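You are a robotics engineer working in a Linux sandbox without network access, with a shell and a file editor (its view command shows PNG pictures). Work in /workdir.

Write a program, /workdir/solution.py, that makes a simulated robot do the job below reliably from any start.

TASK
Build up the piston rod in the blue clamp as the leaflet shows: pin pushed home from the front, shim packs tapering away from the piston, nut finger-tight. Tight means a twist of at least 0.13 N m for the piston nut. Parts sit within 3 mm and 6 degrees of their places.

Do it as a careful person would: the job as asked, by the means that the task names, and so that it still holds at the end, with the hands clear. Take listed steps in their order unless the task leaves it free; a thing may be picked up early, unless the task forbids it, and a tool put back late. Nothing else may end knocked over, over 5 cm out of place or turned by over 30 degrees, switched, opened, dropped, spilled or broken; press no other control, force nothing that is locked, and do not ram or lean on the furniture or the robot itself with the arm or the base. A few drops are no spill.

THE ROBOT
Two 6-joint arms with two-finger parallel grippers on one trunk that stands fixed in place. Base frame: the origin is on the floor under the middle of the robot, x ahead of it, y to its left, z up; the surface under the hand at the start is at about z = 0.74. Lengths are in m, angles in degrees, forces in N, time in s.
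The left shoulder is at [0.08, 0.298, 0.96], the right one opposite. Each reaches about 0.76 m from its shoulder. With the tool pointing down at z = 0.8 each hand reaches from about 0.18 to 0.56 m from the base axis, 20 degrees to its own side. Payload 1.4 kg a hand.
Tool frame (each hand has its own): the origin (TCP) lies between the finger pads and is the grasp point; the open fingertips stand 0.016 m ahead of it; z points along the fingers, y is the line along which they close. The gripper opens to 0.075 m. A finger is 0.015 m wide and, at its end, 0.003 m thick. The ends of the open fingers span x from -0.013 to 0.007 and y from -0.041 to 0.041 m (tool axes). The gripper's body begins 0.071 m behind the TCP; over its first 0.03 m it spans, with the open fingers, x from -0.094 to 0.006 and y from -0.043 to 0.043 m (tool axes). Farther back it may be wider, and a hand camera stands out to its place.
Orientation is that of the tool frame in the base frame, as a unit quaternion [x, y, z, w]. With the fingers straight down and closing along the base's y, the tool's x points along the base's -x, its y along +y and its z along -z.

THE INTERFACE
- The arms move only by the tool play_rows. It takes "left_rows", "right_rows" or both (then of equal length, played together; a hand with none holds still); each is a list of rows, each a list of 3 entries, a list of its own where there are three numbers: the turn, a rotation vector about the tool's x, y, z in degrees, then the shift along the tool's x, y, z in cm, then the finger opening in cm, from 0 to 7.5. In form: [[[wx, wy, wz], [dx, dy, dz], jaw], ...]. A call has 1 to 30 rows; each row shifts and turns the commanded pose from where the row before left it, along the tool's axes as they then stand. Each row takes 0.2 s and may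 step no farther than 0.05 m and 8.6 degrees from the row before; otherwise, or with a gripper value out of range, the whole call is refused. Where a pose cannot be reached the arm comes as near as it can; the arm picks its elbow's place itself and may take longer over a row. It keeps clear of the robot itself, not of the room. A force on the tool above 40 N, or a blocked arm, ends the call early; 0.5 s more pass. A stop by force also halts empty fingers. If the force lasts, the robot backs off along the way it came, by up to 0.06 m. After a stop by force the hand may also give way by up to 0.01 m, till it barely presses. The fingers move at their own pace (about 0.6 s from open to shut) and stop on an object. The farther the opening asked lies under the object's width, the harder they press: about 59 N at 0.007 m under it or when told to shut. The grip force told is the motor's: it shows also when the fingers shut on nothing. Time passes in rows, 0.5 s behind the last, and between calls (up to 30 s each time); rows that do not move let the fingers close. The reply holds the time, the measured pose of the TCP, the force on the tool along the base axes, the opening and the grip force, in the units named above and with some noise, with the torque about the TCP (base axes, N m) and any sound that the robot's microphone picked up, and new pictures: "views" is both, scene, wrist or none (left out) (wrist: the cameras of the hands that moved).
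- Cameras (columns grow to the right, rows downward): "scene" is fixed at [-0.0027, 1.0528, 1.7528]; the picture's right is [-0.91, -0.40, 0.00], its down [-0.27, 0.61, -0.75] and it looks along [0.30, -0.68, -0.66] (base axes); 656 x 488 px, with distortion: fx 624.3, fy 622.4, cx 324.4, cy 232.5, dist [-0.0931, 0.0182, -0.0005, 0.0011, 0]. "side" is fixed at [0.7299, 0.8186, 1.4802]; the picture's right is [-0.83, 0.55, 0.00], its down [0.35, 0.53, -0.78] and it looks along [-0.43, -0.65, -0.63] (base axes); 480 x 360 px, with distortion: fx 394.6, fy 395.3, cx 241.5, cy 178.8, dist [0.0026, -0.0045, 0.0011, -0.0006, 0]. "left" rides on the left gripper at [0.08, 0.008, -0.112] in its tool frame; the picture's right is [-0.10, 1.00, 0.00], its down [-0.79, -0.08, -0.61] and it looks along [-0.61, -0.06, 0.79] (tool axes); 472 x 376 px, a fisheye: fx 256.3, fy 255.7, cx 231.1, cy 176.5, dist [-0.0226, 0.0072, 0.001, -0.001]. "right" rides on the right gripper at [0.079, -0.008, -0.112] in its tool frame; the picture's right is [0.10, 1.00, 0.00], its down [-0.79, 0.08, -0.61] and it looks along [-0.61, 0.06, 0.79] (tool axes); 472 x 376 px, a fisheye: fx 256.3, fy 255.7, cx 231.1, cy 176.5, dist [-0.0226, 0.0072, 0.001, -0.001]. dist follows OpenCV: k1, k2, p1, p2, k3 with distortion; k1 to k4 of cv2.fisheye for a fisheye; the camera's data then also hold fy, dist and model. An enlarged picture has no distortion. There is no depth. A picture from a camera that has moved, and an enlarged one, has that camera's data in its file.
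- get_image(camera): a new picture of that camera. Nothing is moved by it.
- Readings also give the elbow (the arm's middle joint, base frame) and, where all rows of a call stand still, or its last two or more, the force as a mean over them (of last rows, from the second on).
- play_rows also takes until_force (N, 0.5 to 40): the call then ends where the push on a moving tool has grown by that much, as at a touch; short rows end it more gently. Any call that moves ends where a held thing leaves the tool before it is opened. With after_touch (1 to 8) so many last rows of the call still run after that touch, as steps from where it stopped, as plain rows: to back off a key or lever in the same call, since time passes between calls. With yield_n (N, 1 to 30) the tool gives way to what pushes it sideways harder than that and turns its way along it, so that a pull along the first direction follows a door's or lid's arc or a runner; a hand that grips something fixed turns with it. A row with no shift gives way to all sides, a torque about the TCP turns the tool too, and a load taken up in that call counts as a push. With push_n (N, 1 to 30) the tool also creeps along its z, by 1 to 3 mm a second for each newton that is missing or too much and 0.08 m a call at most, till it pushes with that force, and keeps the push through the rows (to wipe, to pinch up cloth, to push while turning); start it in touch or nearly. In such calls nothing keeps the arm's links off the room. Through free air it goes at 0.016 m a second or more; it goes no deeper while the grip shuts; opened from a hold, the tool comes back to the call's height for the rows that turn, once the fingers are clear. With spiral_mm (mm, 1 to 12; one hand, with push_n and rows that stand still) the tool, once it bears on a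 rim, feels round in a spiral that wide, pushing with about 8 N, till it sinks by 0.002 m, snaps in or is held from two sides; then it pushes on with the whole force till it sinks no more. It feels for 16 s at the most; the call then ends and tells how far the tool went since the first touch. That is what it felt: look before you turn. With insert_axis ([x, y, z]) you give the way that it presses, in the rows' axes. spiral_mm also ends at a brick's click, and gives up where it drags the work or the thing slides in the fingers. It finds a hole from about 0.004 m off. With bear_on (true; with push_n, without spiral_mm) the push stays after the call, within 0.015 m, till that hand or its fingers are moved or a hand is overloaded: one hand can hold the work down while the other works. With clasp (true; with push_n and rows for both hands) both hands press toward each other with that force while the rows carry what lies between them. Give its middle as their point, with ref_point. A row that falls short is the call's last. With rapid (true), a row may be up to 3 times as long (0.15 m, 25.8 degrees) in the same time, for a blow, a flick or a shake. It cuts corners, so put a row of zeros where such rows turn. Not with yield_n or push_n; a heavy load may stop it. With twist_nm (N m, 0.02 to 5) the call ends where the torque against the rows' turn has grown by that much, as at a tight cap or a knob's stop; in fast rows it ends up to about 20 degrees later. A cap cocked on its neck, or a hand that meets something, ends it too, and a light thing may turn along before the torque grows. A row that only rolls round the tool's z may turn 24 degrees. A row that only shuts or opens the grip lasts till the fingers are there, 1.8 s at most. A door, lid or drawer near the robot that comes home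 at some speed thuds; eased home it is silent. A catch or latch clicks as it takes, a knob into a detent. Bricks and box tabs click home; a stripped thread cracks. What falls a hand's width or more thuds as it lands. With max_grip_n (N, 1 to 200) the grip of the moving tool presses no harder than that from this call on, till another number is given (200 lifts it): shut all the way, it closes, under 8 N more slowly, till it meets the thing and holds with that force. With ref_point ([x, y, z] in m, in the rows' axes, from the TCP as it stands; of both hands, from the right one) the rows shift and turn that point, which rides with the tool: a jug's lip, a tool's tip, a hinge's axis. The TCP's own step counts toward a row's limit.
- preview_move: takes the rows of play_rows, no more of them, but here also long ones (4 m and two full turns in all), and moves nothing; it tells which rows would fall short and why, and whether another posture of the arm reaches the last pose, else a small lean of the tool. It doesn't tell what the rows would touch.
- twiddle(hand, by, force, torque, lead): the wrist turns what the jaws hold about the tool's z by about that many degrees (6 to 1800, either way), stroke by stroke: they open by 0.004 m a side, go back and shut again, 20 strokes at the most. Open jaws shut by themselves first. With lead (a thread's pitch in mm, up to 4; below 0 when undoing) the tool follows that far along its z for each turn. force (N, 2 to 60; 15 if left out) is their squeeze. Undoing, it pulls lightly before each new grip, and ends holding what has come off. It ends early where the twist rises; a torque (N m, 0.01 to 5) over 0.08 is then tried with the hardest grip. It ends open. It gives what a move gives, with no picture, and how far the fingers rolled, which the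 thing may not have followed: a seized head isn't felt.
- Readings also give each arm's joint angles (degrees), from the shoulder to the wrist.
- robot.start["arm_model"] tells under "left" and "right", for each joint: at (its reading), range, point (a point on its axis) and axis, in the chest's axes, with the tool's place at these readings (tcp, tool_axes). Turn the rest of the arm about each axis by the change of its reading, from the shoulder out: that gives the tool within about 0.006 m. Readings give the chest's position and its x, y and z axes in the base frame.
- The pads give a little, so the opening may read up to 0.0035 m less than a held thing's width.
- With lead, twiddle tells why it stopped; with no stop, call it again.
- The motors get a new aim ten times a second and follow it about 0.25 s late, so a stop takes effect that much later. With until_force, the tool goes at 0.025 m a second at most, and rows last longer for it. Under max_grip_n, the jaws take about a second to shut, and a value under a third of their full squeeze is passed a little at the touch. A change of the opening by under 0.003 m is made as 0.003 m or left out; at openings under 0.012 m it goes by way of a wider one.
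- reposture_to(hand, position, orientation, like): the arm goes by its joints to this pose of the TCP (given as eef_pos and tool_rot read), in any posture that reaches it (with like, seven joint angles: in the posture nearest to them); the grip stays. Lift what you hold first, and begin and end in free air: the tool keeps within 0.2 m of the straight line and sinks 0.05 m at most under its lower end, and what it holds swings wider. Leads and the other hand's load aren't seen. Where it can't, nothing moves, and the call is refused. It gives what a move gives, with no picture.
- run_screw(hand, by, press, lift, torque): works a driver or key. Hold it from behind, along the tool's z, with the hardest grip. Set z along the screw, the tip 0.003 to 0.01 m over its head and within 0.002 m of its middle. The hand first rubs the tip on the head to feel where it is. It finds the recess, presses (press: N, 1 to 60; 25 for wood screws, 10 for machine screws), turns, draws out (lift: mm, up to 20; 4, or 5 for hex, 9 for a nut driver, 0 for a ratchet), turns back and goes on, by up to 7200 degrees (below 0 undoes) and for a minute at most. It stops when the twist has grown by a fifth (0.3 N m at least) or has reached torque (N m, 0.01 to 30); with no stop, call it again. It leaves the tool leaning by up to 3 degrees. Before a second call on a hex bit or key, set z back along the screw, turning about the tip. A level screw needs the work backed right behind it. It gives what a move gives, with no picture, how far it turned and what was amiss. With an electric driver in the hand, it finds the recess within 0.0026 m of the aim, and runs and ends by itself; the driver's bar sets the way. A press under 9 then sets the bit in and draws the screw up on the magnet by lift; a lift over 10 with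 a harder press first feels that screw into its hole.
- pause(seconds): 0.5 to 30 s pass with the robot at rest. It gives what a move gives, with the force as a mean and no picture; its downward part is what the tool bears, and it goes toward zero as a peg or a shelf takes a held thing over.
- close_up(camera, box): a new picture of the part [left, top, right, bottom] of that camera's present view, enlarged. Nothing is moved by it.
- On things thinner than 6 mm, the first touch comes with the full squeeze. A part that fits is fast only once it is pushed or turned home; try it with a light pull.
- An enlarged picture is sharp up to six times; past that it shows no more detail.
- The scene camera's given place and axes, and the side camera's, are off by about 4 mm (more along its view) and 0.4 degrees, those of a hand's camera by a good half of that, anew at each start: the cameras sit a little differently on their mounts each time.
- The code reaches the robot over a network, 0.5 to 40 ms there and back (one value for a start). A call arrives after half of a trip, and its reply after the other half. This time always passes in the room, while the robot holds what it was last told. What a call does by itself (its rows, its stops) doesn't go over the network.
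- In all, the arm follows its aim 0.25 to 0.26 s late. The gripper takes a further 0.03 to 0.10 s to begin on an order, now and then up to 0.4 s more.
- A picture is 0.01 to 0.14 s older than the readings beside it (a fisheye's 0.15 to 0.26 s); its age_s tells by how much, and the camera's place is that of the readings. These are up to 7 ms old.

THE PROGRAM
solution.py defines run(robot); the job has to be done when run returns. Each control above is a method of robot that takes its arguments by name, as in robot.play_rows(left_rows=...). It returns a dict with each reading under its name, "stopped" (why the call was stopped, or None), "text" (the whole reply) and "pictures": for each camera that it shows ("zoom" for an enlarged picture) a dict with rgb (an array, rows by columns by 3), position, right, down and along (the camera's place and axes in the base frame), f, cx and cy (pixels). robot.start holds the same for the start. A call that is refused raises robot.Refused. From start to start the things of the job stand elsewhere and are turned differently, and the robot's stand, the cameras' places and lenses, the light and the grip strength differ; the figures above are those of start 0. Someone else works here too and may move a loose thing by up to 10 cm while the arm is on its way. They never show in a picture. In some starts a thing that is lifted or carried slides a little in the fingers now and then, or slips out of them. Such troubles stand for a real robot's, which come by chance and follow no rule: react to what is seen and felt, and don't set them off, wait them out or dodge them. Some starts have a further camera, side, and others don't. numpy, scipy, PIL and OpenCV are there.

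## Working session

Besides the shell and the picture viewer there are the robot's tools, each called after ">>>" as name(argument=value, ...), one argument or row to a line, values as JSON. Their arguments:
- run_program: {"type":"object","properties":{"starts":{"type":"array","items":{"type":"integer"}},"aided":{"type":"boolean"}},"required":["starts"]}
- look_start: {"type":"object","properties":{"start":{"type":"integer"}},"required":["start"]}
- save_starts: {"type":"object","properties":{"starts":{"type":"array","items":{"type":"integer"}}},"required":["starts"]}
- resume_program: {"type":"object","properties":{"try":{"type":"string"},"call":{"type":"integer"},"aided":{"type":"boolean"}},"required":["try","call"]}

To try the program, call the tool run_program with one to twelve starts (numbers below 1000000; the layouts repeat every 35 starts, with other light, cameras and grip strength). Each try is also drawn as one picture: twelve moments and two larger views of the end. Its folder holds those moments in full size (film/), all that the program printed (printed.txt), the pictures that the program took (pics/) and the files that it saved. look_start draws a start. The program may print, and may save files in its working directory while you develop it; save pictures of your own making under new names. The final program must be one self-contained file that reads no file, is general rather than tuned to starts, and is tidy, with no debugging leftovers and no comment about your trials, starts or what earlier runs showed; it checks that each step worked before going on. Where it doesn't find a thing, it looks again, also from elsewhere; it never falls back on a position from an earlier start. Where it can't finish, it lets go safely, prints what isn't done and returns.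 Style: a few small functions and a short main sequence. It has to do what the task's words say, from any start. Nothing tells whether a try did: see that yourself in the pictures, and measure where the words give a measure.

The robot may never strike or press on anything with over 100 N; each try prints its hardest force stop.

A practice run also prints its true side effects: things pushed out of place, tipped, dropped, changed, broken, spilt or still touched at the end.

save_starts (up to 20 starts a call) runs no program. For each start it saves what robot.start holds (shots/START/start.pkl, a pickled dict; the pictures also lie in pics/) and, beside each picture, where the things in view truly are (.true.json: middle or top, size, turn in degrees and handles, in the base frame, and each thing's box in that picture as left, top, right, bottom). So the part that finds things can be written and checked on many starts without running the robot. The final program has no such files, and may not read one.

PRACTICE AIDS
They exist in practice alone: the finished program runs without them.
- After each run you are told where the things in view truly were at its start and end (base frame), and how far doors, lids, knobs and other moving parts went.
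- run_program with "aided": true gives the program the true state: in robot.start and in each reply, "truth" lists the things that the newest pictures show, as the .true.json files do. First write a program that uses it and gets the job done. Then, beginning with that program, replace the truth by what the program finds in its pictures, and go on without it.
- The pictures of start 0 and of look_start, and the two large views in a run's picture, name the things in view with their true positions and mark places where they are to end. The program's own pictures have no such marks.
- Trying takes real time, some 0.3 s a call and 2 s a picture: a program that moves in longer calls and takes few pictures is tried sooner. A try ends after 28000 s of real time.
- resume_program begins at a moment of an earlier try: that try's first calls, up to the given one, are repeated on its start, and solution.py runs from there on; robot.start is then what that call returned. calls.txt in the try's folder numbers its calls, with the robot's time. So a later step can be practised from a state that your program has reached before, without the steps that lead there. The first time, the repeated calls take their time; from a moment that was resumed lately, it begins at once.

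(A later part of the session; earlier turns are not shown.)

>>> run_program(
  starts=[45,46,47,48,49,50,51,52,53,54,55,72],
)

```text
start 45: the program ran to its end; ended at 1258 s after 1210 calls; force stops 0; side effects: none; picture: runs/041_start45/film.png
truly, at the start (base frame, m): eyed piston rod middle [0.592, 0.362, 0.852], turned -91.0 degrees; clamp pin middle [0.592, 0.262, 0.772], turned -91.0 degrees; bump washer middle [0.608, -0.209, 0.763], turned -103.0 degrees; bump rubber middle [0.405, 0.122, 0.755], turned 20.0 degrees; end cover middle [0.484, 0.156, 0.746], turned -135.0 degrees; seal head middle [0.401, 0.266, 0.751], turned 79.0 degrees; rod seal middle [0.484, 0.036, 0.744], turned 167.0 degrees; seal keeper middle [0.452, -0.248, 0.763], turned -103.0 degrees; top-out spring middle [0.579, 0.161, 0.755], turned -64.0 degrees; spring collar middle [0.432, 0.414, 0.744], turned -173.0 degrees; stop plate middle [0.507, -0.334, 0.764], turned -103.0 degrees; small shim pack middle [0.593, -0.28, 0.763], turned -103.0 degrees; large shim pack middle [0.436, -0.319, 0.763], turned -103.0 degrees; banded piston middle [0.477, 0.255, 0.747], turned -117.0 degrees; large shim pack middle [0.522, -0.264, 0.763], turned -103.0 degrees; medium shim pack middle [0.468, -0.178, 0.763], turned -103.0 degrees
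truly, at the end (base frame, m): eyed piston rod middle [0.58, 0.03, 0.876], turned -92.0 degrees; clamp pin middle [0.568, 0.03, 0.788], turned -90.0 degrees; bump washer middle [0.58, 0.03, 0.811], turned -35.0 degrees; bump rubber middle [0.58, 0.03, 0.828], turned 0.0 degrees; end cover middle [0.58, 0.03, 0.849], turned -144.0 degrees; seal head middle [0.58, 0.03, 0.866], turned 55.0 degrees; rod seal middle [0.58, 0.03, 0.877], turned 170.0 degrees; seal keeper middle [0.58, 0.03, 0.883], turned -59.0 degrees; top-out spring middle [0.58, 0.029, 0.899], turned -78.0 degrees; spring collar middle [0.58, 0.03, 0.919], turned 142.0 degrees; stop plate middle [0.58, 0.03, 0.936], turned -90.0 degrees; small shim pack middle [0.58, 0.029, 0.939], turned -127.0 degrees; large shim pack middle [0.58, 0.03, 0.941], turned -72.0 degrees; banded piston middle [0.58, 0.03, 0.949], turned -144.0 degrees; large shim pack middle [0.58, 0.03, 0.957], turned -88.0 degrees; medium shim pack middle [0.58, 0.03, 0.959], turned -88.0 degrees

start 46: the program ran to its end; ended at 1227 s after 1176 calls; force stops 0; side effects: none; picture: runs/041_start46/film.png
truly, at the start (base frame, m): eyed piston rod middle [0.573, 0.205, 0.852], turned -79.0 degrees; clamp pin middle [0.592, 0.107, 0.772], turned -79.0 degrees; bump washer middle [0.533, -0.214, 0.763], turned -96.0 degrees; bump rubber middle [0.48, 0.465, 0.755], turned 26.0 degrees; end cover middle [0.371, -0.073, 0.746], turned 33.0 degrees; seal head middle [0.401, 0.079, 0.751], turned 9.0 degrees; rod seal middle [0.284, 0.327, 0.744], turned 147.0 degrees; seal keeper middle [0.382, -0.27, 0.763], turned -96.0 degrees; top-out spring middle [0.303, -0.026, 0.755], turned 68.0 degrees; spring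 collar middle [0.291, 0.147, 0.744], turned 164.0 degrees; stop plate middle [0.445, -0.35, 0.764], turned -96.0 degrees; small shim pack middle [0.525, -0.286, 0.763], turned -96.0 degrees; large shim pack middle [0.374, -0.342, 0.763], turned -96.0 degrees; banded piston middle [0.355, 0.159, 0.747], turned -24.0 degrees; large shim pack middle [0.453, -0.278, 0.763], turned -96.0 degrees; medium shim pack middle [0.389, -0.199, 0.763], turned -96.0 degrees
truly, at the end (base frame, m): eyed piston rod middle [0.48, -0.02, 0.876], turned -92.0 degrees; clamp pin middle [0.468, -0.02, 0.788], turned -90.0 degrees; bump washer middle [0.48, -0.02, 0.811], turned -85.0 degrees; bump rubber middle [0.48, -0.02, 0.828], turned -33.0 degrees; end cover middle [0.48, -0.02, 0.849], turned 28.0 degrees; seal head middle [0.48, -0.02, 0.866], turned 3.0 degrees; rod seal middle [0.48, -0.02, 0.877], turned 42.0 degrees; seal keeper middle [0.48, -0.02, 0.883], turned -60.0 degrees; top-out spring middle [0.479, -0.02, 0.899], turned 81.0 degrees; spring collar middle [0.48, -0.02, 0.919], turned 133.0 degrees; stop plate middle [0.48, -0.02, 0.936], turned -57.0 degrees; small shim pack middle [0.48, -0.02, 0.939], turned -87.0 degrees; large shim pack middle [0.48, -0.02, 0.941], turned -57.0 degrees; banded piston middle [0.48, -0.02, 0.949], turned -38.0 degrees; large shim pack middle [0.48, -0.02, 0.957], turned -90.0 degrees; medium shim pack middle [0.48, -0.02, 0.959], turned -81.0 degrees

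start 47: the program ran to its end; ended at 1158 s after 1078 calls; force stops 0; side effects: none; picture: runs/041_start47/film.png
truly, at the start (base frame, m): eyed piston rod middle [0.429, 0.311, 0.852], turned -66.0 degrees; clamp pin middle [0.47, 0.22, 0.772], turned -66.0 degrees; bump washer middle [0.519, -0.213, 0.763], turned -84.0 degrees; bump rubber middle [0.373, 0.113, 0.755], turned 18.0 degrees; end cover middle [0.313, -0.067, 0.746], turned 80.0 degrees; seal head middle [0.262, 0.09, 0.751], turned 119.0 degrees; rod seal middle [0.556, -0.098, 0.744], turned 5.0 degrees; seal keeper middle [0.383, -0.301, 0.763], turned -84.0 degrees; top-out spring middle [0.287, 0.003, 0.755], turned -132.0 degrees; spring collar middle [0.267, 0.26, 0.744], turned 70.0 degrees; stop plate middle [0.463, -0.364, 0.764], turned -84.0 degrees; small shim pack middle [0.527, -0.285, 0.763], turned -84.0 degrees; large shim pack middle [0.391, -0.372, 0.763], turned -84.0 degrees; banded piston middle [0.275, 0.182, 0.747], turned -58.0 degrees; large shim pack middle [0.455, -0.293, 0.763], turned -84.0 degrees; medium shim pack middle [0.376, -0.229, 0.763], turned -84.0 degrees
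truly, at the end (base frame, m): eyed piston rod middle [0.43, -0.02, 0.876], turned -92.0 degrees; clamp pin middle [0.419, -0.02, 0.788], turned -89.0 degrees; bump washer middle [0.43, -0.02, 0.811], turned -27.0 degrees; bump rubber middle [0.43, -0.02, 0.828], turned 12.0 degrees; end cover middle [0.43, -0.02, 0.849], turned 62.0 degrees; seal head middle [0.43, -0.02, 0.866], turned 81.0 degrees; rod seal middle [0.43, -0.02, 0.877], turned 28.0 degrees; seal keeper middle [0.43, -0.02, 0.883], turned -47.0 degrees; top-out spring middle [0.43, -0.02, 0.899], turned -94.0 degrees; spring collar middle [0.43, -0.02, 0.919], turned 33.0 degrees; stop plate middle [0.43, -0.02, 0.936], turned -20.0 degrees; small shim pack middle [0.43, -0.02, 0.939], turned -32.0 degrees; large shim pack middle [0.43, -0.02, 0.941], turned -37.0 degrees; banded piston middle [0.43, -0.02, 0.949], turned -92.0 degrees; large shim pack middle [0.43, -0.02, 0.957], turned -32.0 degrees; medium shim pack middle [0.43, -0.02, 0.959], turned -71.0 degrees

start 48: the program ran to its end; ended at 1246 s after 1152 calls; force stops 0; side effects: none; picture: runs/041_start48/film.png
truly, at the start (base frame, m): eyed piston rod middle [0.427, 0.345, 0.852], turned -57.0 degrees; clamp pin middle [0.483, 0.262, 0.772], turned -57.0 degrees; bump washer middle [0.565, -0.138, 0.763], turned -94.0 degrees; bump rubber middle [0.292, 0.545, 0.755], turned -88.0 degrees; end cover middle [0.593, 0.037, 0.746], turned -118.0 degrees; seal head middle [0.207, 0.402, 0.751], turned -135.0 degrees; rod seal middle [0.237, 0.076, 0.744], turned 172.0 degrees; seal keeper middle [0.416, -0.199, 0.763], turned -94.0 degrees; top-out spring middle [0.344, 0.043, 0.755], turned -40.0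 degrees; spring collar middle [0.325, 0.113, 0.744], turned 162.0 degrees; stop plate middle [0.482, -0.276, 0.764], turned -94.0 degrees; small shim pack middle [0.559, -0.21, 0.763], turned -94.0 degrees; large shim pack middle [0.41, -0.271, 0.763], turned -94.0 degrees; banded piston middle [0.301, 0.232, 0.747], turned -95.0 degrees; large shim pack middle [0.488, -0.205, 0.763], turned -94.0 degrees; medium shim pack middle [0.421, -0.127, 0.763], turned -94.0 degrees
truly, at the end (base frame, m): eyed piston rod middle [0.43, 0.08, 0.876], turned -92.0 degrees; clamp pin middle [0.418, 0.08, 0.788], turned -89.0 degrees; bump washer middle [0.43, 0.08, 0.811], turned -70.0 degrees; bump rubber middle [0.43, 0.08, 0.828], turned 178.0 degrees; end cover middle [0.43, 0.08, 0.849], turned -86.0 degrees; seal head middle [0.43, 0.08, 0.866], turned 179.0 degrees; rod seal middle [0.43, 0.08, 0.877], turned 131.0 degrees; seal keeper middle [0.43, 0.08, 0.883], turned -72.0 degrees; top-out spring middle [0.43, 0.08, 0.899], turned -26.0 degrees; spring collar middle [0.43, 0.08, 0.919], turned 148.0 degrees; stop plate middle [0.43, 0.08, 0.936], turned -82.0 degrees; small shim pack middle [0.43, 0.08, 0.939], turned -60.0 degrees; large shim pack middle [0.43, 0.08, 0.941], turned -54.0 degrees; banded piston middle [0.43, 0.08, 0.949], turned -117.0 degrees; large shim pack middle [0.43, 0.08, 0.957], turned -73.0 degrees; medium shim pack middle [0.43, 0.08, 0.959], turned -79.0 degrees

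start 49: the program ran to its end; ended at 2994 s after 2686 calls; force stops 0; side effects: none; picture: runs/041_start49/film.png
truly, at the start (base frame, m): eyed piston rod middle [0.597, 0.36, 0.852], turned -87.0 degrees; clamp pin middle [0.604, 0.26, 0.772], turned -87.0 degrees; bump washer middle [0.539, -0.112, 0.763], turned -91.0 degrees; bump rubber middle [0.592, 0.492, 0.755], turned 75.0 degrees; end cover middle [0.392, -0.014, 0.746], turned 107.0 degrees; seal head middle [0.493, 0.304, 0.751], turned -70.0 degrees; rod seal middle [0.614, 0.174, 0.744], turned -71.0 degrees; seal keeper middle [0.393, -0.181, 0.763], turned -91.0 degrees; top-out spring middle [0.747, 0.213, 0.755], turned -134.0 degrees; spring collar middle [0.358, 0.428, 0.744], turned 91.0 degrees; stop plate middle [0.463, -0.254, 0.764], turned -91.0 degrees; small shim pack middle [0.537, -0.184, 0.763], turned -91.0 degrees; large shim pack middle [0.391, -0.253, 0.763], turned -91.0 degrees; banded piston middle [0.375, 0.219, 0.747], turned -90.0 degrees; large shim pack middle [0.465, -0.182, 0.763], turned -91.0 degrees; medium shim pack middle [0.395, -0.109, 0.763], turned -91.0 degrees
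truly, at the end (base frame, m): eyed piston rod middle [0.53, 0.03, 0.876], turned -90.0 degrees; clamp pin middle [0.518, 0.03, 0.788], turned -89.0 degrees; bump washer middle [0.53, 0.03, 0.811], turned -81.0 degrees; bump rubber middle [0.53, 0.03, 0.828], turned 6.0 degrees; end cover middle [0.53, 0.03, 0.849], turned 121.0 degrees; seal head middle [0.53, 0.03, 0.866], turned -100.0 degrees; rod seal middle [0.53, 0.03, 0.877], turned -87.0 degrees; seal keeper middle [0.53, 0.03, 0.883], turned -66.0 degrees; top-out spring middle [0.53, 0.03, 0.899], turned -153.0 degrees; spring collar middle [0.53, 0.03, 0.919], turned 36.0 degrees; stop plate middle [0.53, 0.03, 0.936], turned -82.0 degrees; small shim pack middle [0.53, 0.03, 0.939], turned -122.0 degrees; large shim pack middle [0.53, 0.03, 0.941], turned -62.0 degrees; banded piston middle [0.53, 0.03, 0.949], turned -105.0 degrees; large shim pack middle [0.53, 0.03, 0.957], turned -70.0 degrees; medium shim pack middle [0.53, 0.03, 0.959], turned -65.0 degrees
Not done: nut: the grip missed it | still loose: nut

start 50: the program ran to its end; ended at 1254 s after 1130 calls; force stops 0; side effects: none; picture: runs/041_start50/film.png
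truly, at the start (base frame, m): eyed piston rod middle [0.43, 0.397, 0.852], turned -94.0 degrees; clamp pin middle [0.424, 0.297, 0.772], turned -94.0 degrees; bump washer middle [0.341, -0.118, 0.763], turned -52.0 degrees; bump rubber middle [0.258, 0.114, 0.755], turned -40.0 degrees; end cover middle [0.488, 0.049, 0.746], turned 73.0 degrees; seal head middle [0.267, 0.533, 0.751], turned -37.0 degrees; rod seal middle [0.279, 0.05, 0.744], turned -90.0 degrees; seal keeper middle [0.272, -0.263, 0.763], turned -52.0 degrees; top-out spring middle [0.377, 0.21, 0.755], turned -75.0 degrees; spring collar middle [0.535, 0.251, 0.744], turned -155.0 degrees; stop plate middle [0.373, -0.276, 0.764], turned -52.0 degrees; small shim pack middle [0.385, -0.175, 0.763], turned -52.0 degrees; large shim pack middle [0.316, -0.32, 0.763], turned -52.0 degrees; banded piston middle [0.216, 0.306, 0.747], turned -99.0 degrees; large shim pack middle [0.328, -0.219, 0.763], turned -52.0 degrees; medium shim pack middle [0.227, -0.206, 0.763], turned -52.0 degrees
truly, at the end (base frame, m): eyed piston rod middle [0.38, 0.08, 0.876], turned -92.0 degrees; clamp pin middle [0.368, 0.08, 0.788], turned -89.0 degrees; bump washer middle [0.38, 0.08, 0.811], turned -31.0 degrees; bump rubber middle [0.38, 0.08, 0.828], turned -60.0 degrees; end cover middle [0.38, 0.08, 0.849], turned 72.0 degrees; seal head middle [0.38, 0.08, 0.866], turned -146.0 degrees; rod seal middle [0.38, 0.08, 0.877], turned -113.0 degrees; seal keeper middle [0.38, 0.08, 0.883], turned -8.0 degrees; top-out spring middle [0.38, 0.08, 0.899], turned -64.0 degrees; spring collar middle [0.38, 0.08, 0.919], turned 172.0 degrees; stop plate middle [0.38, 0.08, 0.936], turned -8.0 degrees; small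 shim pack middle [0.38, 0.08, 0.939], turned -16.0 degrees; large shim pack middle [0.38, 0.08, 0.941], turned -46.0 degrees; banded piston middle [0.38, 0.08, 0.949], turned -137.0 degrees; large shim pack middle [0.38, 0.08, 0.957], turned -15.0 degrees; medium shim pack middle [0.38, 0.08, 0.959], turned -93.0 degrees

start 51: the program ran to its end; ended at 2734 s after 2107 calls; force stops 0; side effects: none; picture: runs/041_start51/film.png
truly, at the start (base frame, m): eyed piston rod middle [0.544, 0.411, 0.852], turned -107.0 degrees; clamp pin middle [0.516, 0.315, 0.772], turned -107.0 degrees; bump washer middle [0.647, -0.168, 0.763], turned -111.0 degrees; bump rubber middle [0.671, 0.068, 0.755], turned 162.0 degrees; end cover middle [0.404, 0.473, 0.746], turned -151.0 degrees; seal head middle [0.499, 0.566, 0.751], turned -126.0 degrees; rod seal middle [0.423, 0.041, 0.744], turned 39.0 degrees; seal keeper middle [0.486, -0.185, 0.763], turned -111.0 degrees; top-out spring middle [0.317, 0.032, 0.755], turned 32.0 degrees; spring collar middle [0.785, 0.349, 0.744], turned -148.0 degrees; stop plate middle [0.528, -0.277, 0.764], turned -111.0 degrees; small shim pack middle [0.621, -0.235, 0.763], turned -111.0 degrees; large shim pack middle [0.461, -0.252, 0.763], turned -111.0 degrees; banded piston middle [0.394, 0.239, 0.747], turned -66.0 degrees; large shim pack middle [0.554, -0.21, 0.763], turned -111.0 degrees; medium shim pack middle [0.512, -0.117, 0.763], turned -111.0 degrees
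truly, at the end (base frame, m): eyed piston rod middle [0.53, 0.08, 0.876], turned -90.0 degrees; clamp pin middle [0.518, 0.08, 0.788], turned -89.0 degrees; bump washer middle [0.53, 0.08, 0.811], turned -95.0 degrees; bump rubber middle [0.53, 0.08, 0.828], turned 168.0 degrees; end cover middle [0.53, 0.08, 0.849], turned 157.0 degrees; seal head middle [0.53, 0.08, 0.866], turned 178.0 degrees; rod seal middle [0.53, 0.08, 0.877], turned 51.0 degrees; seal keeper middle [0.53, 0.08, 0.883], turned -96.0 degrees; top-out spring middle [0.529, 0.08, 0.899], turned 54.0 degrees; spring collar middle [0.783, 0.349, 0.744], turned -149.0 degrees; stop plate middle [0.53, 0.08, 0.936], turned 111.0 degrees; small shim pack middle [0.53, 0.08, 0.939], turned -118.0 degrees; large shim pack middle [0.53, 0.08, 0.941], turned -78.0 degrees; banded piston middle [0.53, 0.08, 0.949], turned -91.0 degrees; large shim pack middle [0.53, 0.08, 0.957], turned -37.0 degrees; medium shim pack middle [0.53, 0.08, 0.959], turned -93.0 degrees
Not done: skipped ['spring collar'] | still loose: nothing

start 52: the program ran to its end; ended at 1483 s after 1292 calls; force stops 0; side effects: none; picture: runs/041_start52/film.png
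truly, at the start (base frame, m): eyed piston rod middle [0.588, 0.451, 0.852], turned -88.0 degrees; clamp pin middle [0.592, 0.351, 0.772], turned -88.0 degrees; bump washer middle [0.537, -0.059, 0.763], turned -97.0 degrees; bump rubber middle [0.39, 0.192, 0.755], turned 74.0 degrees; end cover middle [0.433, 0.264, 0.746], turned 8.0 degrees; seal head middle [0.29, 0.538, 0.751], turned 32.0 degrees; rod seal middle [0.35, 0.466, 0.744], turned -58.0 degrees; seal keeper middle [0.386, -0.112, 0.763], turned -97.0 degrees; top-out spring middle [0.366, 0.048, 0.755], turned -130.0 degrees; spring collar middle [0.298, 0.35, 0.744], turned -82.0 degrees; stop plate middle [0.448, -0.193, 0.764], turned -97.0 degrees; small shim pack middle [0.528, -0.13, 0.763], turned -97.0 degrees; large shim pack middle [0.377, -0.184, 0.763], turned -97.0 degrees; banded piston middle [0.351, 0.263, 0.747], turned -50.0 degrees; large shim pack middle [0.457, -0.121, 0.763], turned -97.0 degrees; medium shim pack middle [0.394, -0.041, 0.763], turned -97.0 degrees
truly, at the end (base frame, m): eyed piston rod middle [0.48, 0.13, 0.876], turned -92.0 degrees; clamp pin middle [0.468, 0.13, 0.788], turned 84.0 degrees; bump washer middle [0.48, 0.13, 0.811], turned -90.0 degrees; bump rubber middle [0.48, 0.13, 0.828], turned 72.0 degrees; end cover middle [0.48, 0.13, 0.849], turned 19.0 degrees; seal head middle [0.48, 0.13, 0.866], turned -60.0 degrees; rod seal middle [0.48, 0.13, 0.877], turned -112.0 degrees; seal keeper middle [0.48, 0.13, 0.883], turned -70.0 degrees; top-out spring middle [0.48, 0.13, 0.899], turned -116.0 degrees; spring collar middle [0.48, 0.13, 0.919], turned -170.0 degrees; stop plate middle [0.48, 0.13, 0.936], turned -71.0 degrees; small shim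 pack middle [0.48, 0.13, 0.939], turned -80.0 degrees; large shim pack middle [0.48, 0.13, 0.941], turned -66.0 degrees; banded piston middle [0.48, 0.13, 0.949], turned -60.0 degrees; large shim pack middle [0.48, 0.13, 0.957], turned -86.0 degrees; medium shim pack middle [0.48, 0.13, 0.959], turned -79.0 degrees

start 53: the program ran to its end; ended at 1220 s after 1124 calls; force stops 0; side effects: none; picture: runs/041_start53/film.png
truly, at the start (base frame, m): eyed piston rod middle [0.474, 0.362, 0.852], turned -83.0 degrees; clamp pin middle [0.486, 0.262, 0.772], turned -83.0 degrees; bump washer middle [0.426, -0.162, 0.763], turned -103.0 degrees; bump rubber middle [0.329, 0.147, 0.755], turned -113.0 degrees; end cover middle [0.512, 0.126, 0.746], turned -42.0 degrees; seal head middle [0.294, 0.437, 0.751], turned -180.0 degrees; rod seal middle [0.333, 0.329, 0.744], turned 79.0 degrees; seal keeper middle [0.269, -0.2, 0.763], turned -103.0 degrees; top-out spring middle [0.375, 0.46, 0.755], turned 55.0 degrees; spring collar middle [0.527, 0.056, 0.744], turned -22.0 degrees; stop plate middle [0.323, -0.286, 0.764], turned -103.0 degrees; small shim pack middle [0.41, -0.232, 0.763], turned -103.0 degrees; large shim pack middle [0.253, -0.27, 0.763], turned -103.0 degrees; banded piston middle [0.315, 0.262, 0.747], turned 61.0 degrees; large shim pack middle [0.34, -0.216, 0.763], turned -103.0 degrees; medium shim pack middle [0.285, -0.13, 0.763], turned -103.0 degrees
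truly, at the end (base frame, m): eyed piston rod middle [0.43, 0.03, 0.876], turned -92.0 degrees; clamp pin middle [0.418, 0.03, 0.788], turned -90.0 degrees; bump washer middle [0.43, 0.03, 0.811], turned -89.0 degrees; bump rubber middle [0.43, 0.03, 0.828], turned -140.0 degrees; end cover middle [0.43, 0.03, 0.849], turned -69.0 degrees; seal head middle [0.43, 0.03, 0.866], turned 81.0 degrees; rod seal middle [0.43, 0.03, 0.877], turned 84.0 degrees; seal keeper middle [0.43, 0.03, 0.883], turned -73.0 degrees; top-out spring middle [0.43, 0.03, 0.899], turned -13.0 degrees; spring collar middle [0.43, 0.03, 0.919], turned -3.0 degrees; stop plate middle [0.43, 0.03, 0.936], turned -74.0 degrees; small shim pack middle [0.43, 0.03, 0.939], turned -63.0 degrees; large shim pack middle [0.43, 0.03, 0.941], turned -58.0 degrees; banded piston middle [0.43, 0.03, 0.949], turned 35.0 degrees; large shim pack middle [0.43, 0.03, 0.957], turned -79.0 degrees; medium shim pack middle [0.43, 0.03, 0.959], turned -80.0 degrees

start 54: the program ran to its end; ended at 1269 s after 1169 calls; force stops 0; side effects: none; picture: runs/041_start54/film.png
truly, at the start (base frame, m): eyed piston rod middle [0.496, 0.446, 0.852], turned -94.0 degrees; clamp pin middle [0.49, 0.347, 0.772], turned -94.0 degrees; bump washer middle [0.441, -0.098, 0.763], turned -106.0 degrees; bump rubber middle [0.278, 0.06, 0.755], turned 74.0 degrees; end cover middle [0.306, 0.543, 0.746], turned 153.0 degrees; seal head middle [0.361, 0.306, 0.751], turned 20.0 degrees; rod seal middle [0.254, 0.258, 0.744], turned 73.0 degrees; seal keeper middle [0.283, -0.128, 0.763], turned -106.0 degrees; top-out spring middle [0.223, 0.119, 0.755], turned 51.0 degrees; spring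 collar middle [0.515, 0.564, 0.744], turned -2.0 degrees; stop plate middle [0.332, -0.217, 0.764], turned -106.0 degrees; small shim pack middle [0.421, -0.167, 0.763], turned -106.0 degrees; large shim pack middle [0.263, -0.197, 0.763], turned -106.0 degrees; banded piston middle [0.274, 0.36, 0.747], turned -120.0 degrees; large shim pack middle [0.352, -0.148, 0.763], turned -106.0 degrees; medium shim pack middle [0.302, -0.059, 0.763], turned -106.0 degrees
truly, at the end (base frame, m): eyed piston rod middle [0.38, 0.13, 0.876], turned -92.0 degrees; clamp pin middle [0.369, 0.13, 0.788], turned -89.0 degrees; bump washer middle [0.38, 0.13, 0.811], turned -90.0 degrees; bump rubber middle [0.38, 0.13, 0.828], turned 67.0 degrees; end cover middle [0.38, 0.13, 0.849], turned 77.0 degrees; seal head middle [0.38, 0.13, 0.866], turned -11.0 degrees; rod seal middle [0.38, 0.13, 0.877], turned 23.0 degrees; seal keeper middle [0.38, 0.13, 0.883], turned -63.0 degrees; top-out spring middle [0.38, 0.129, 0.899], turned 13.0 degrees; spring collar middle [0.38, 0.13, 0.919], turned -41.0 degrees; stop plate middle [0.38, 0.13, 0.936], turned -74.0 degrees; small shim pack middle [0.38, 0.13, 0.939], turned -76.0 degrees; large shim pack middle [0.38, 0.13, 0.941], turned -69.0 degrees; banded piston middle [0.38, 0.13, 0.949], turned 143.0 degrees; large shim pack middle [0.38, 0.13, 0.957], turned -73.0 degrees; medium shim pack middle [0.38, 0.13, 0.959], turned -83.0 degrees

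start 55: the program ran to its end; ended at 3239 s after 2658 calls; force stops 2, the hardest at 40 N; side effects: none; picture: runs/041_start55/film.png
truly, at the start (base frame, m): eyed piston rod middle [0.496, 0.377, 0.852], turned -86.0 degrees; clamp pin middle [0.504, 0.277, 0.772], turned -86.0 degrees; bump washer middle [0.472, -0.152, 0.763], turned -111.0 degrees; bump rubber middle [0.211, 0.304, 0.755], turned -61.0 degrees; end cover middle [0.258, 0.029, 0.746], turned -124.0 degrees; seal head middle [0.313, 0.406, 0.751], turned -157.0 degrees; rod seal middle [0.196, -0.036, 0.744], turned -142.0 degrees; seal keeper middle [0.312, -0.167, 0.763], turned -111.0 degrees; top-out spring middle [0.438, 0.471, 0.755], turned 80.0 degrees; spring collar middle [0.23, 0.398, 0.744], turned 53.0 degrees; stop plate middle [0.353, -0.26, 0.764], turned -111.0 degrees; small shim pack middle [0.446, -0.219, 0.763], turned -111.0 degrees; large shim pack middle [0.286, -0.234, 0.763], turned -111.0 degrees; banded piston middle [0.36, 0.246, 0.747], turned 127.0 degrees; large shim pack middle [0.379, -0.193, 0.763], turned -111.0 degrees; medium shim pack middle [0.337, -0.1, 0.763], turned -111.0 degrees
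truly, at the end (base frame, m): eyed piston rod middle [0.38, 0.08, 0.876], turned -90.0 degrees; clamp pin middle [0.367, 0.08, 0.788], turned -89.0 degrees; bump washer middle [0.38, 0.08, 0.811], turned -98.0 degrees; bump rubber middle [0.38, 0.08, 0.828], turned -49.0 degrees; end cover middle [0.38, 0.079, 0.849], turned -153.0 degrees; seal head middle [0.38, 0.079, 0.866], turned 123.0 degrees; rod seal middle [0.38, 0.079, 0.877], turned -18.0 degrees; seal keeper middle [0.38, 0.08, 0.883], turned -83.0 degrees; top-out spring middle [0.379, 0.08, 0.899], turned 41.0 degrees; spring collar middle [0.38, 0.08, 0.919], turned -73.0 degrees; stop plate middle [0.38, 0.08, 0.936], turned -68.0 degrees; small shim pack middle [0.38, 0.08, 0.939], turned -91.0 degrees; large shim pack middle [0.38, 0.08, 0.941], turned -77.0 degrees; banded piston middle [0.38, 0.08, 0.949], turned 103.0 degrees; large shim pack middle [0.38, 0.08, 0.957], turned -77.0 degrees; medium shim pack middle [0.312, -0.088, 0.763], turned -106.0 degrees
Not done: skipped ['medium silver shims'] | still loose: nothing

start 72: the program ran to its end; ended at 1479 s after 1369 calls; force stops 0; side effects: none; picture: runs/041_start72/film.png
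truly, at the start (base frame, m): eyed piston rod middle [0.518, 0.403, 0.852], turned -63.0 degrees; clamp pin middle [0.565, 0.314, 0.772], turned -63.0 degrees; bump washer middle [0.489, -0.062, 0.763], turned -59.0 degrees; bump rubber middle [0.431, 0.615, 0.755], turned -116.0 degrees; end cover middle [0.688, -0.028, 0.746], turned -53.0 degrees; seal head middle [0.695, 0.521, 0.751], turned -83.0 degrees; rod seal middle [0.354, 0.241, 0.744], turned 15.0 degrees; seal keeper middle [0.402, -0.198, 0.763], turned -59.0 degrees; top-out spring middle [0.368, 0.163, 0.755], turned -54.0 degrees; spring collar middle [0.464, 0.514, 0.744], turned 58.0 degrees; stop plate middle [0.5, -0.223, 0.764], turned -59.0 degrees; small shim pack middle [0.526, -0.124, 0.763], turned -59.0 degrees; large shim pack middle [0.438, -0.26, 0.763], turned -59.0 degrees; banded piston middle [0.374, 0.363, 0.747], turned -86.0 degrees; large shim pack middle [0.464, -0.161, 0.763], turned -59.0 degrees; medium shim pack middle [0.365, -0.136, 0.763], turned -59.0 degrees
truly, at the end (base frame, m): eyed piston rod middle [0.53, 0.13, 0.876], turned -92.0 degrees; clamp pin middle [0.519, 0.13, 0.788], turned -90.0 degrees; bump washer middle [0.53, 0.13, 0.811], turned -41.0 degrees; bump rubber middle [0.53, 0.13, 0.828], turned 175.0 degrees; end cover middle [0.53, 0.13, 0.849], turned -48.0 degrees; seal head middle [0.53, 0.13, 0.866], turned -105.0 degrees; rod seal middle [0.53, 0.13, 0.877], turned 4.0 degrees; seal keeper middle [0.53, 0.13, 0.883], turned -55.0 degrees; top-out spring middle [0.53, 0.131, 0.899], turned 121.0 degrees; spring collar middle [0.53, 0.13, 0.919], turned 7.0 degrees; stop plate middle [0.53, 0.13, 0.936], turned -29.0 degrees; small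 shim pack middle [0.53, 0.13, 0.939], turned -38.0 degrees; large shim pack middle [0.53, 0.13, 0.941], turned -43.0 degrees; banded piston middle [0.53, 0.13, 0.949], turned -122.0 degrees; large shim pack middle [0.53, 0.13, 0.957], turned -53.0 degrees; medium shim pack middle [0.53, 0.13, 0.959], turned -29.0 degrees
```

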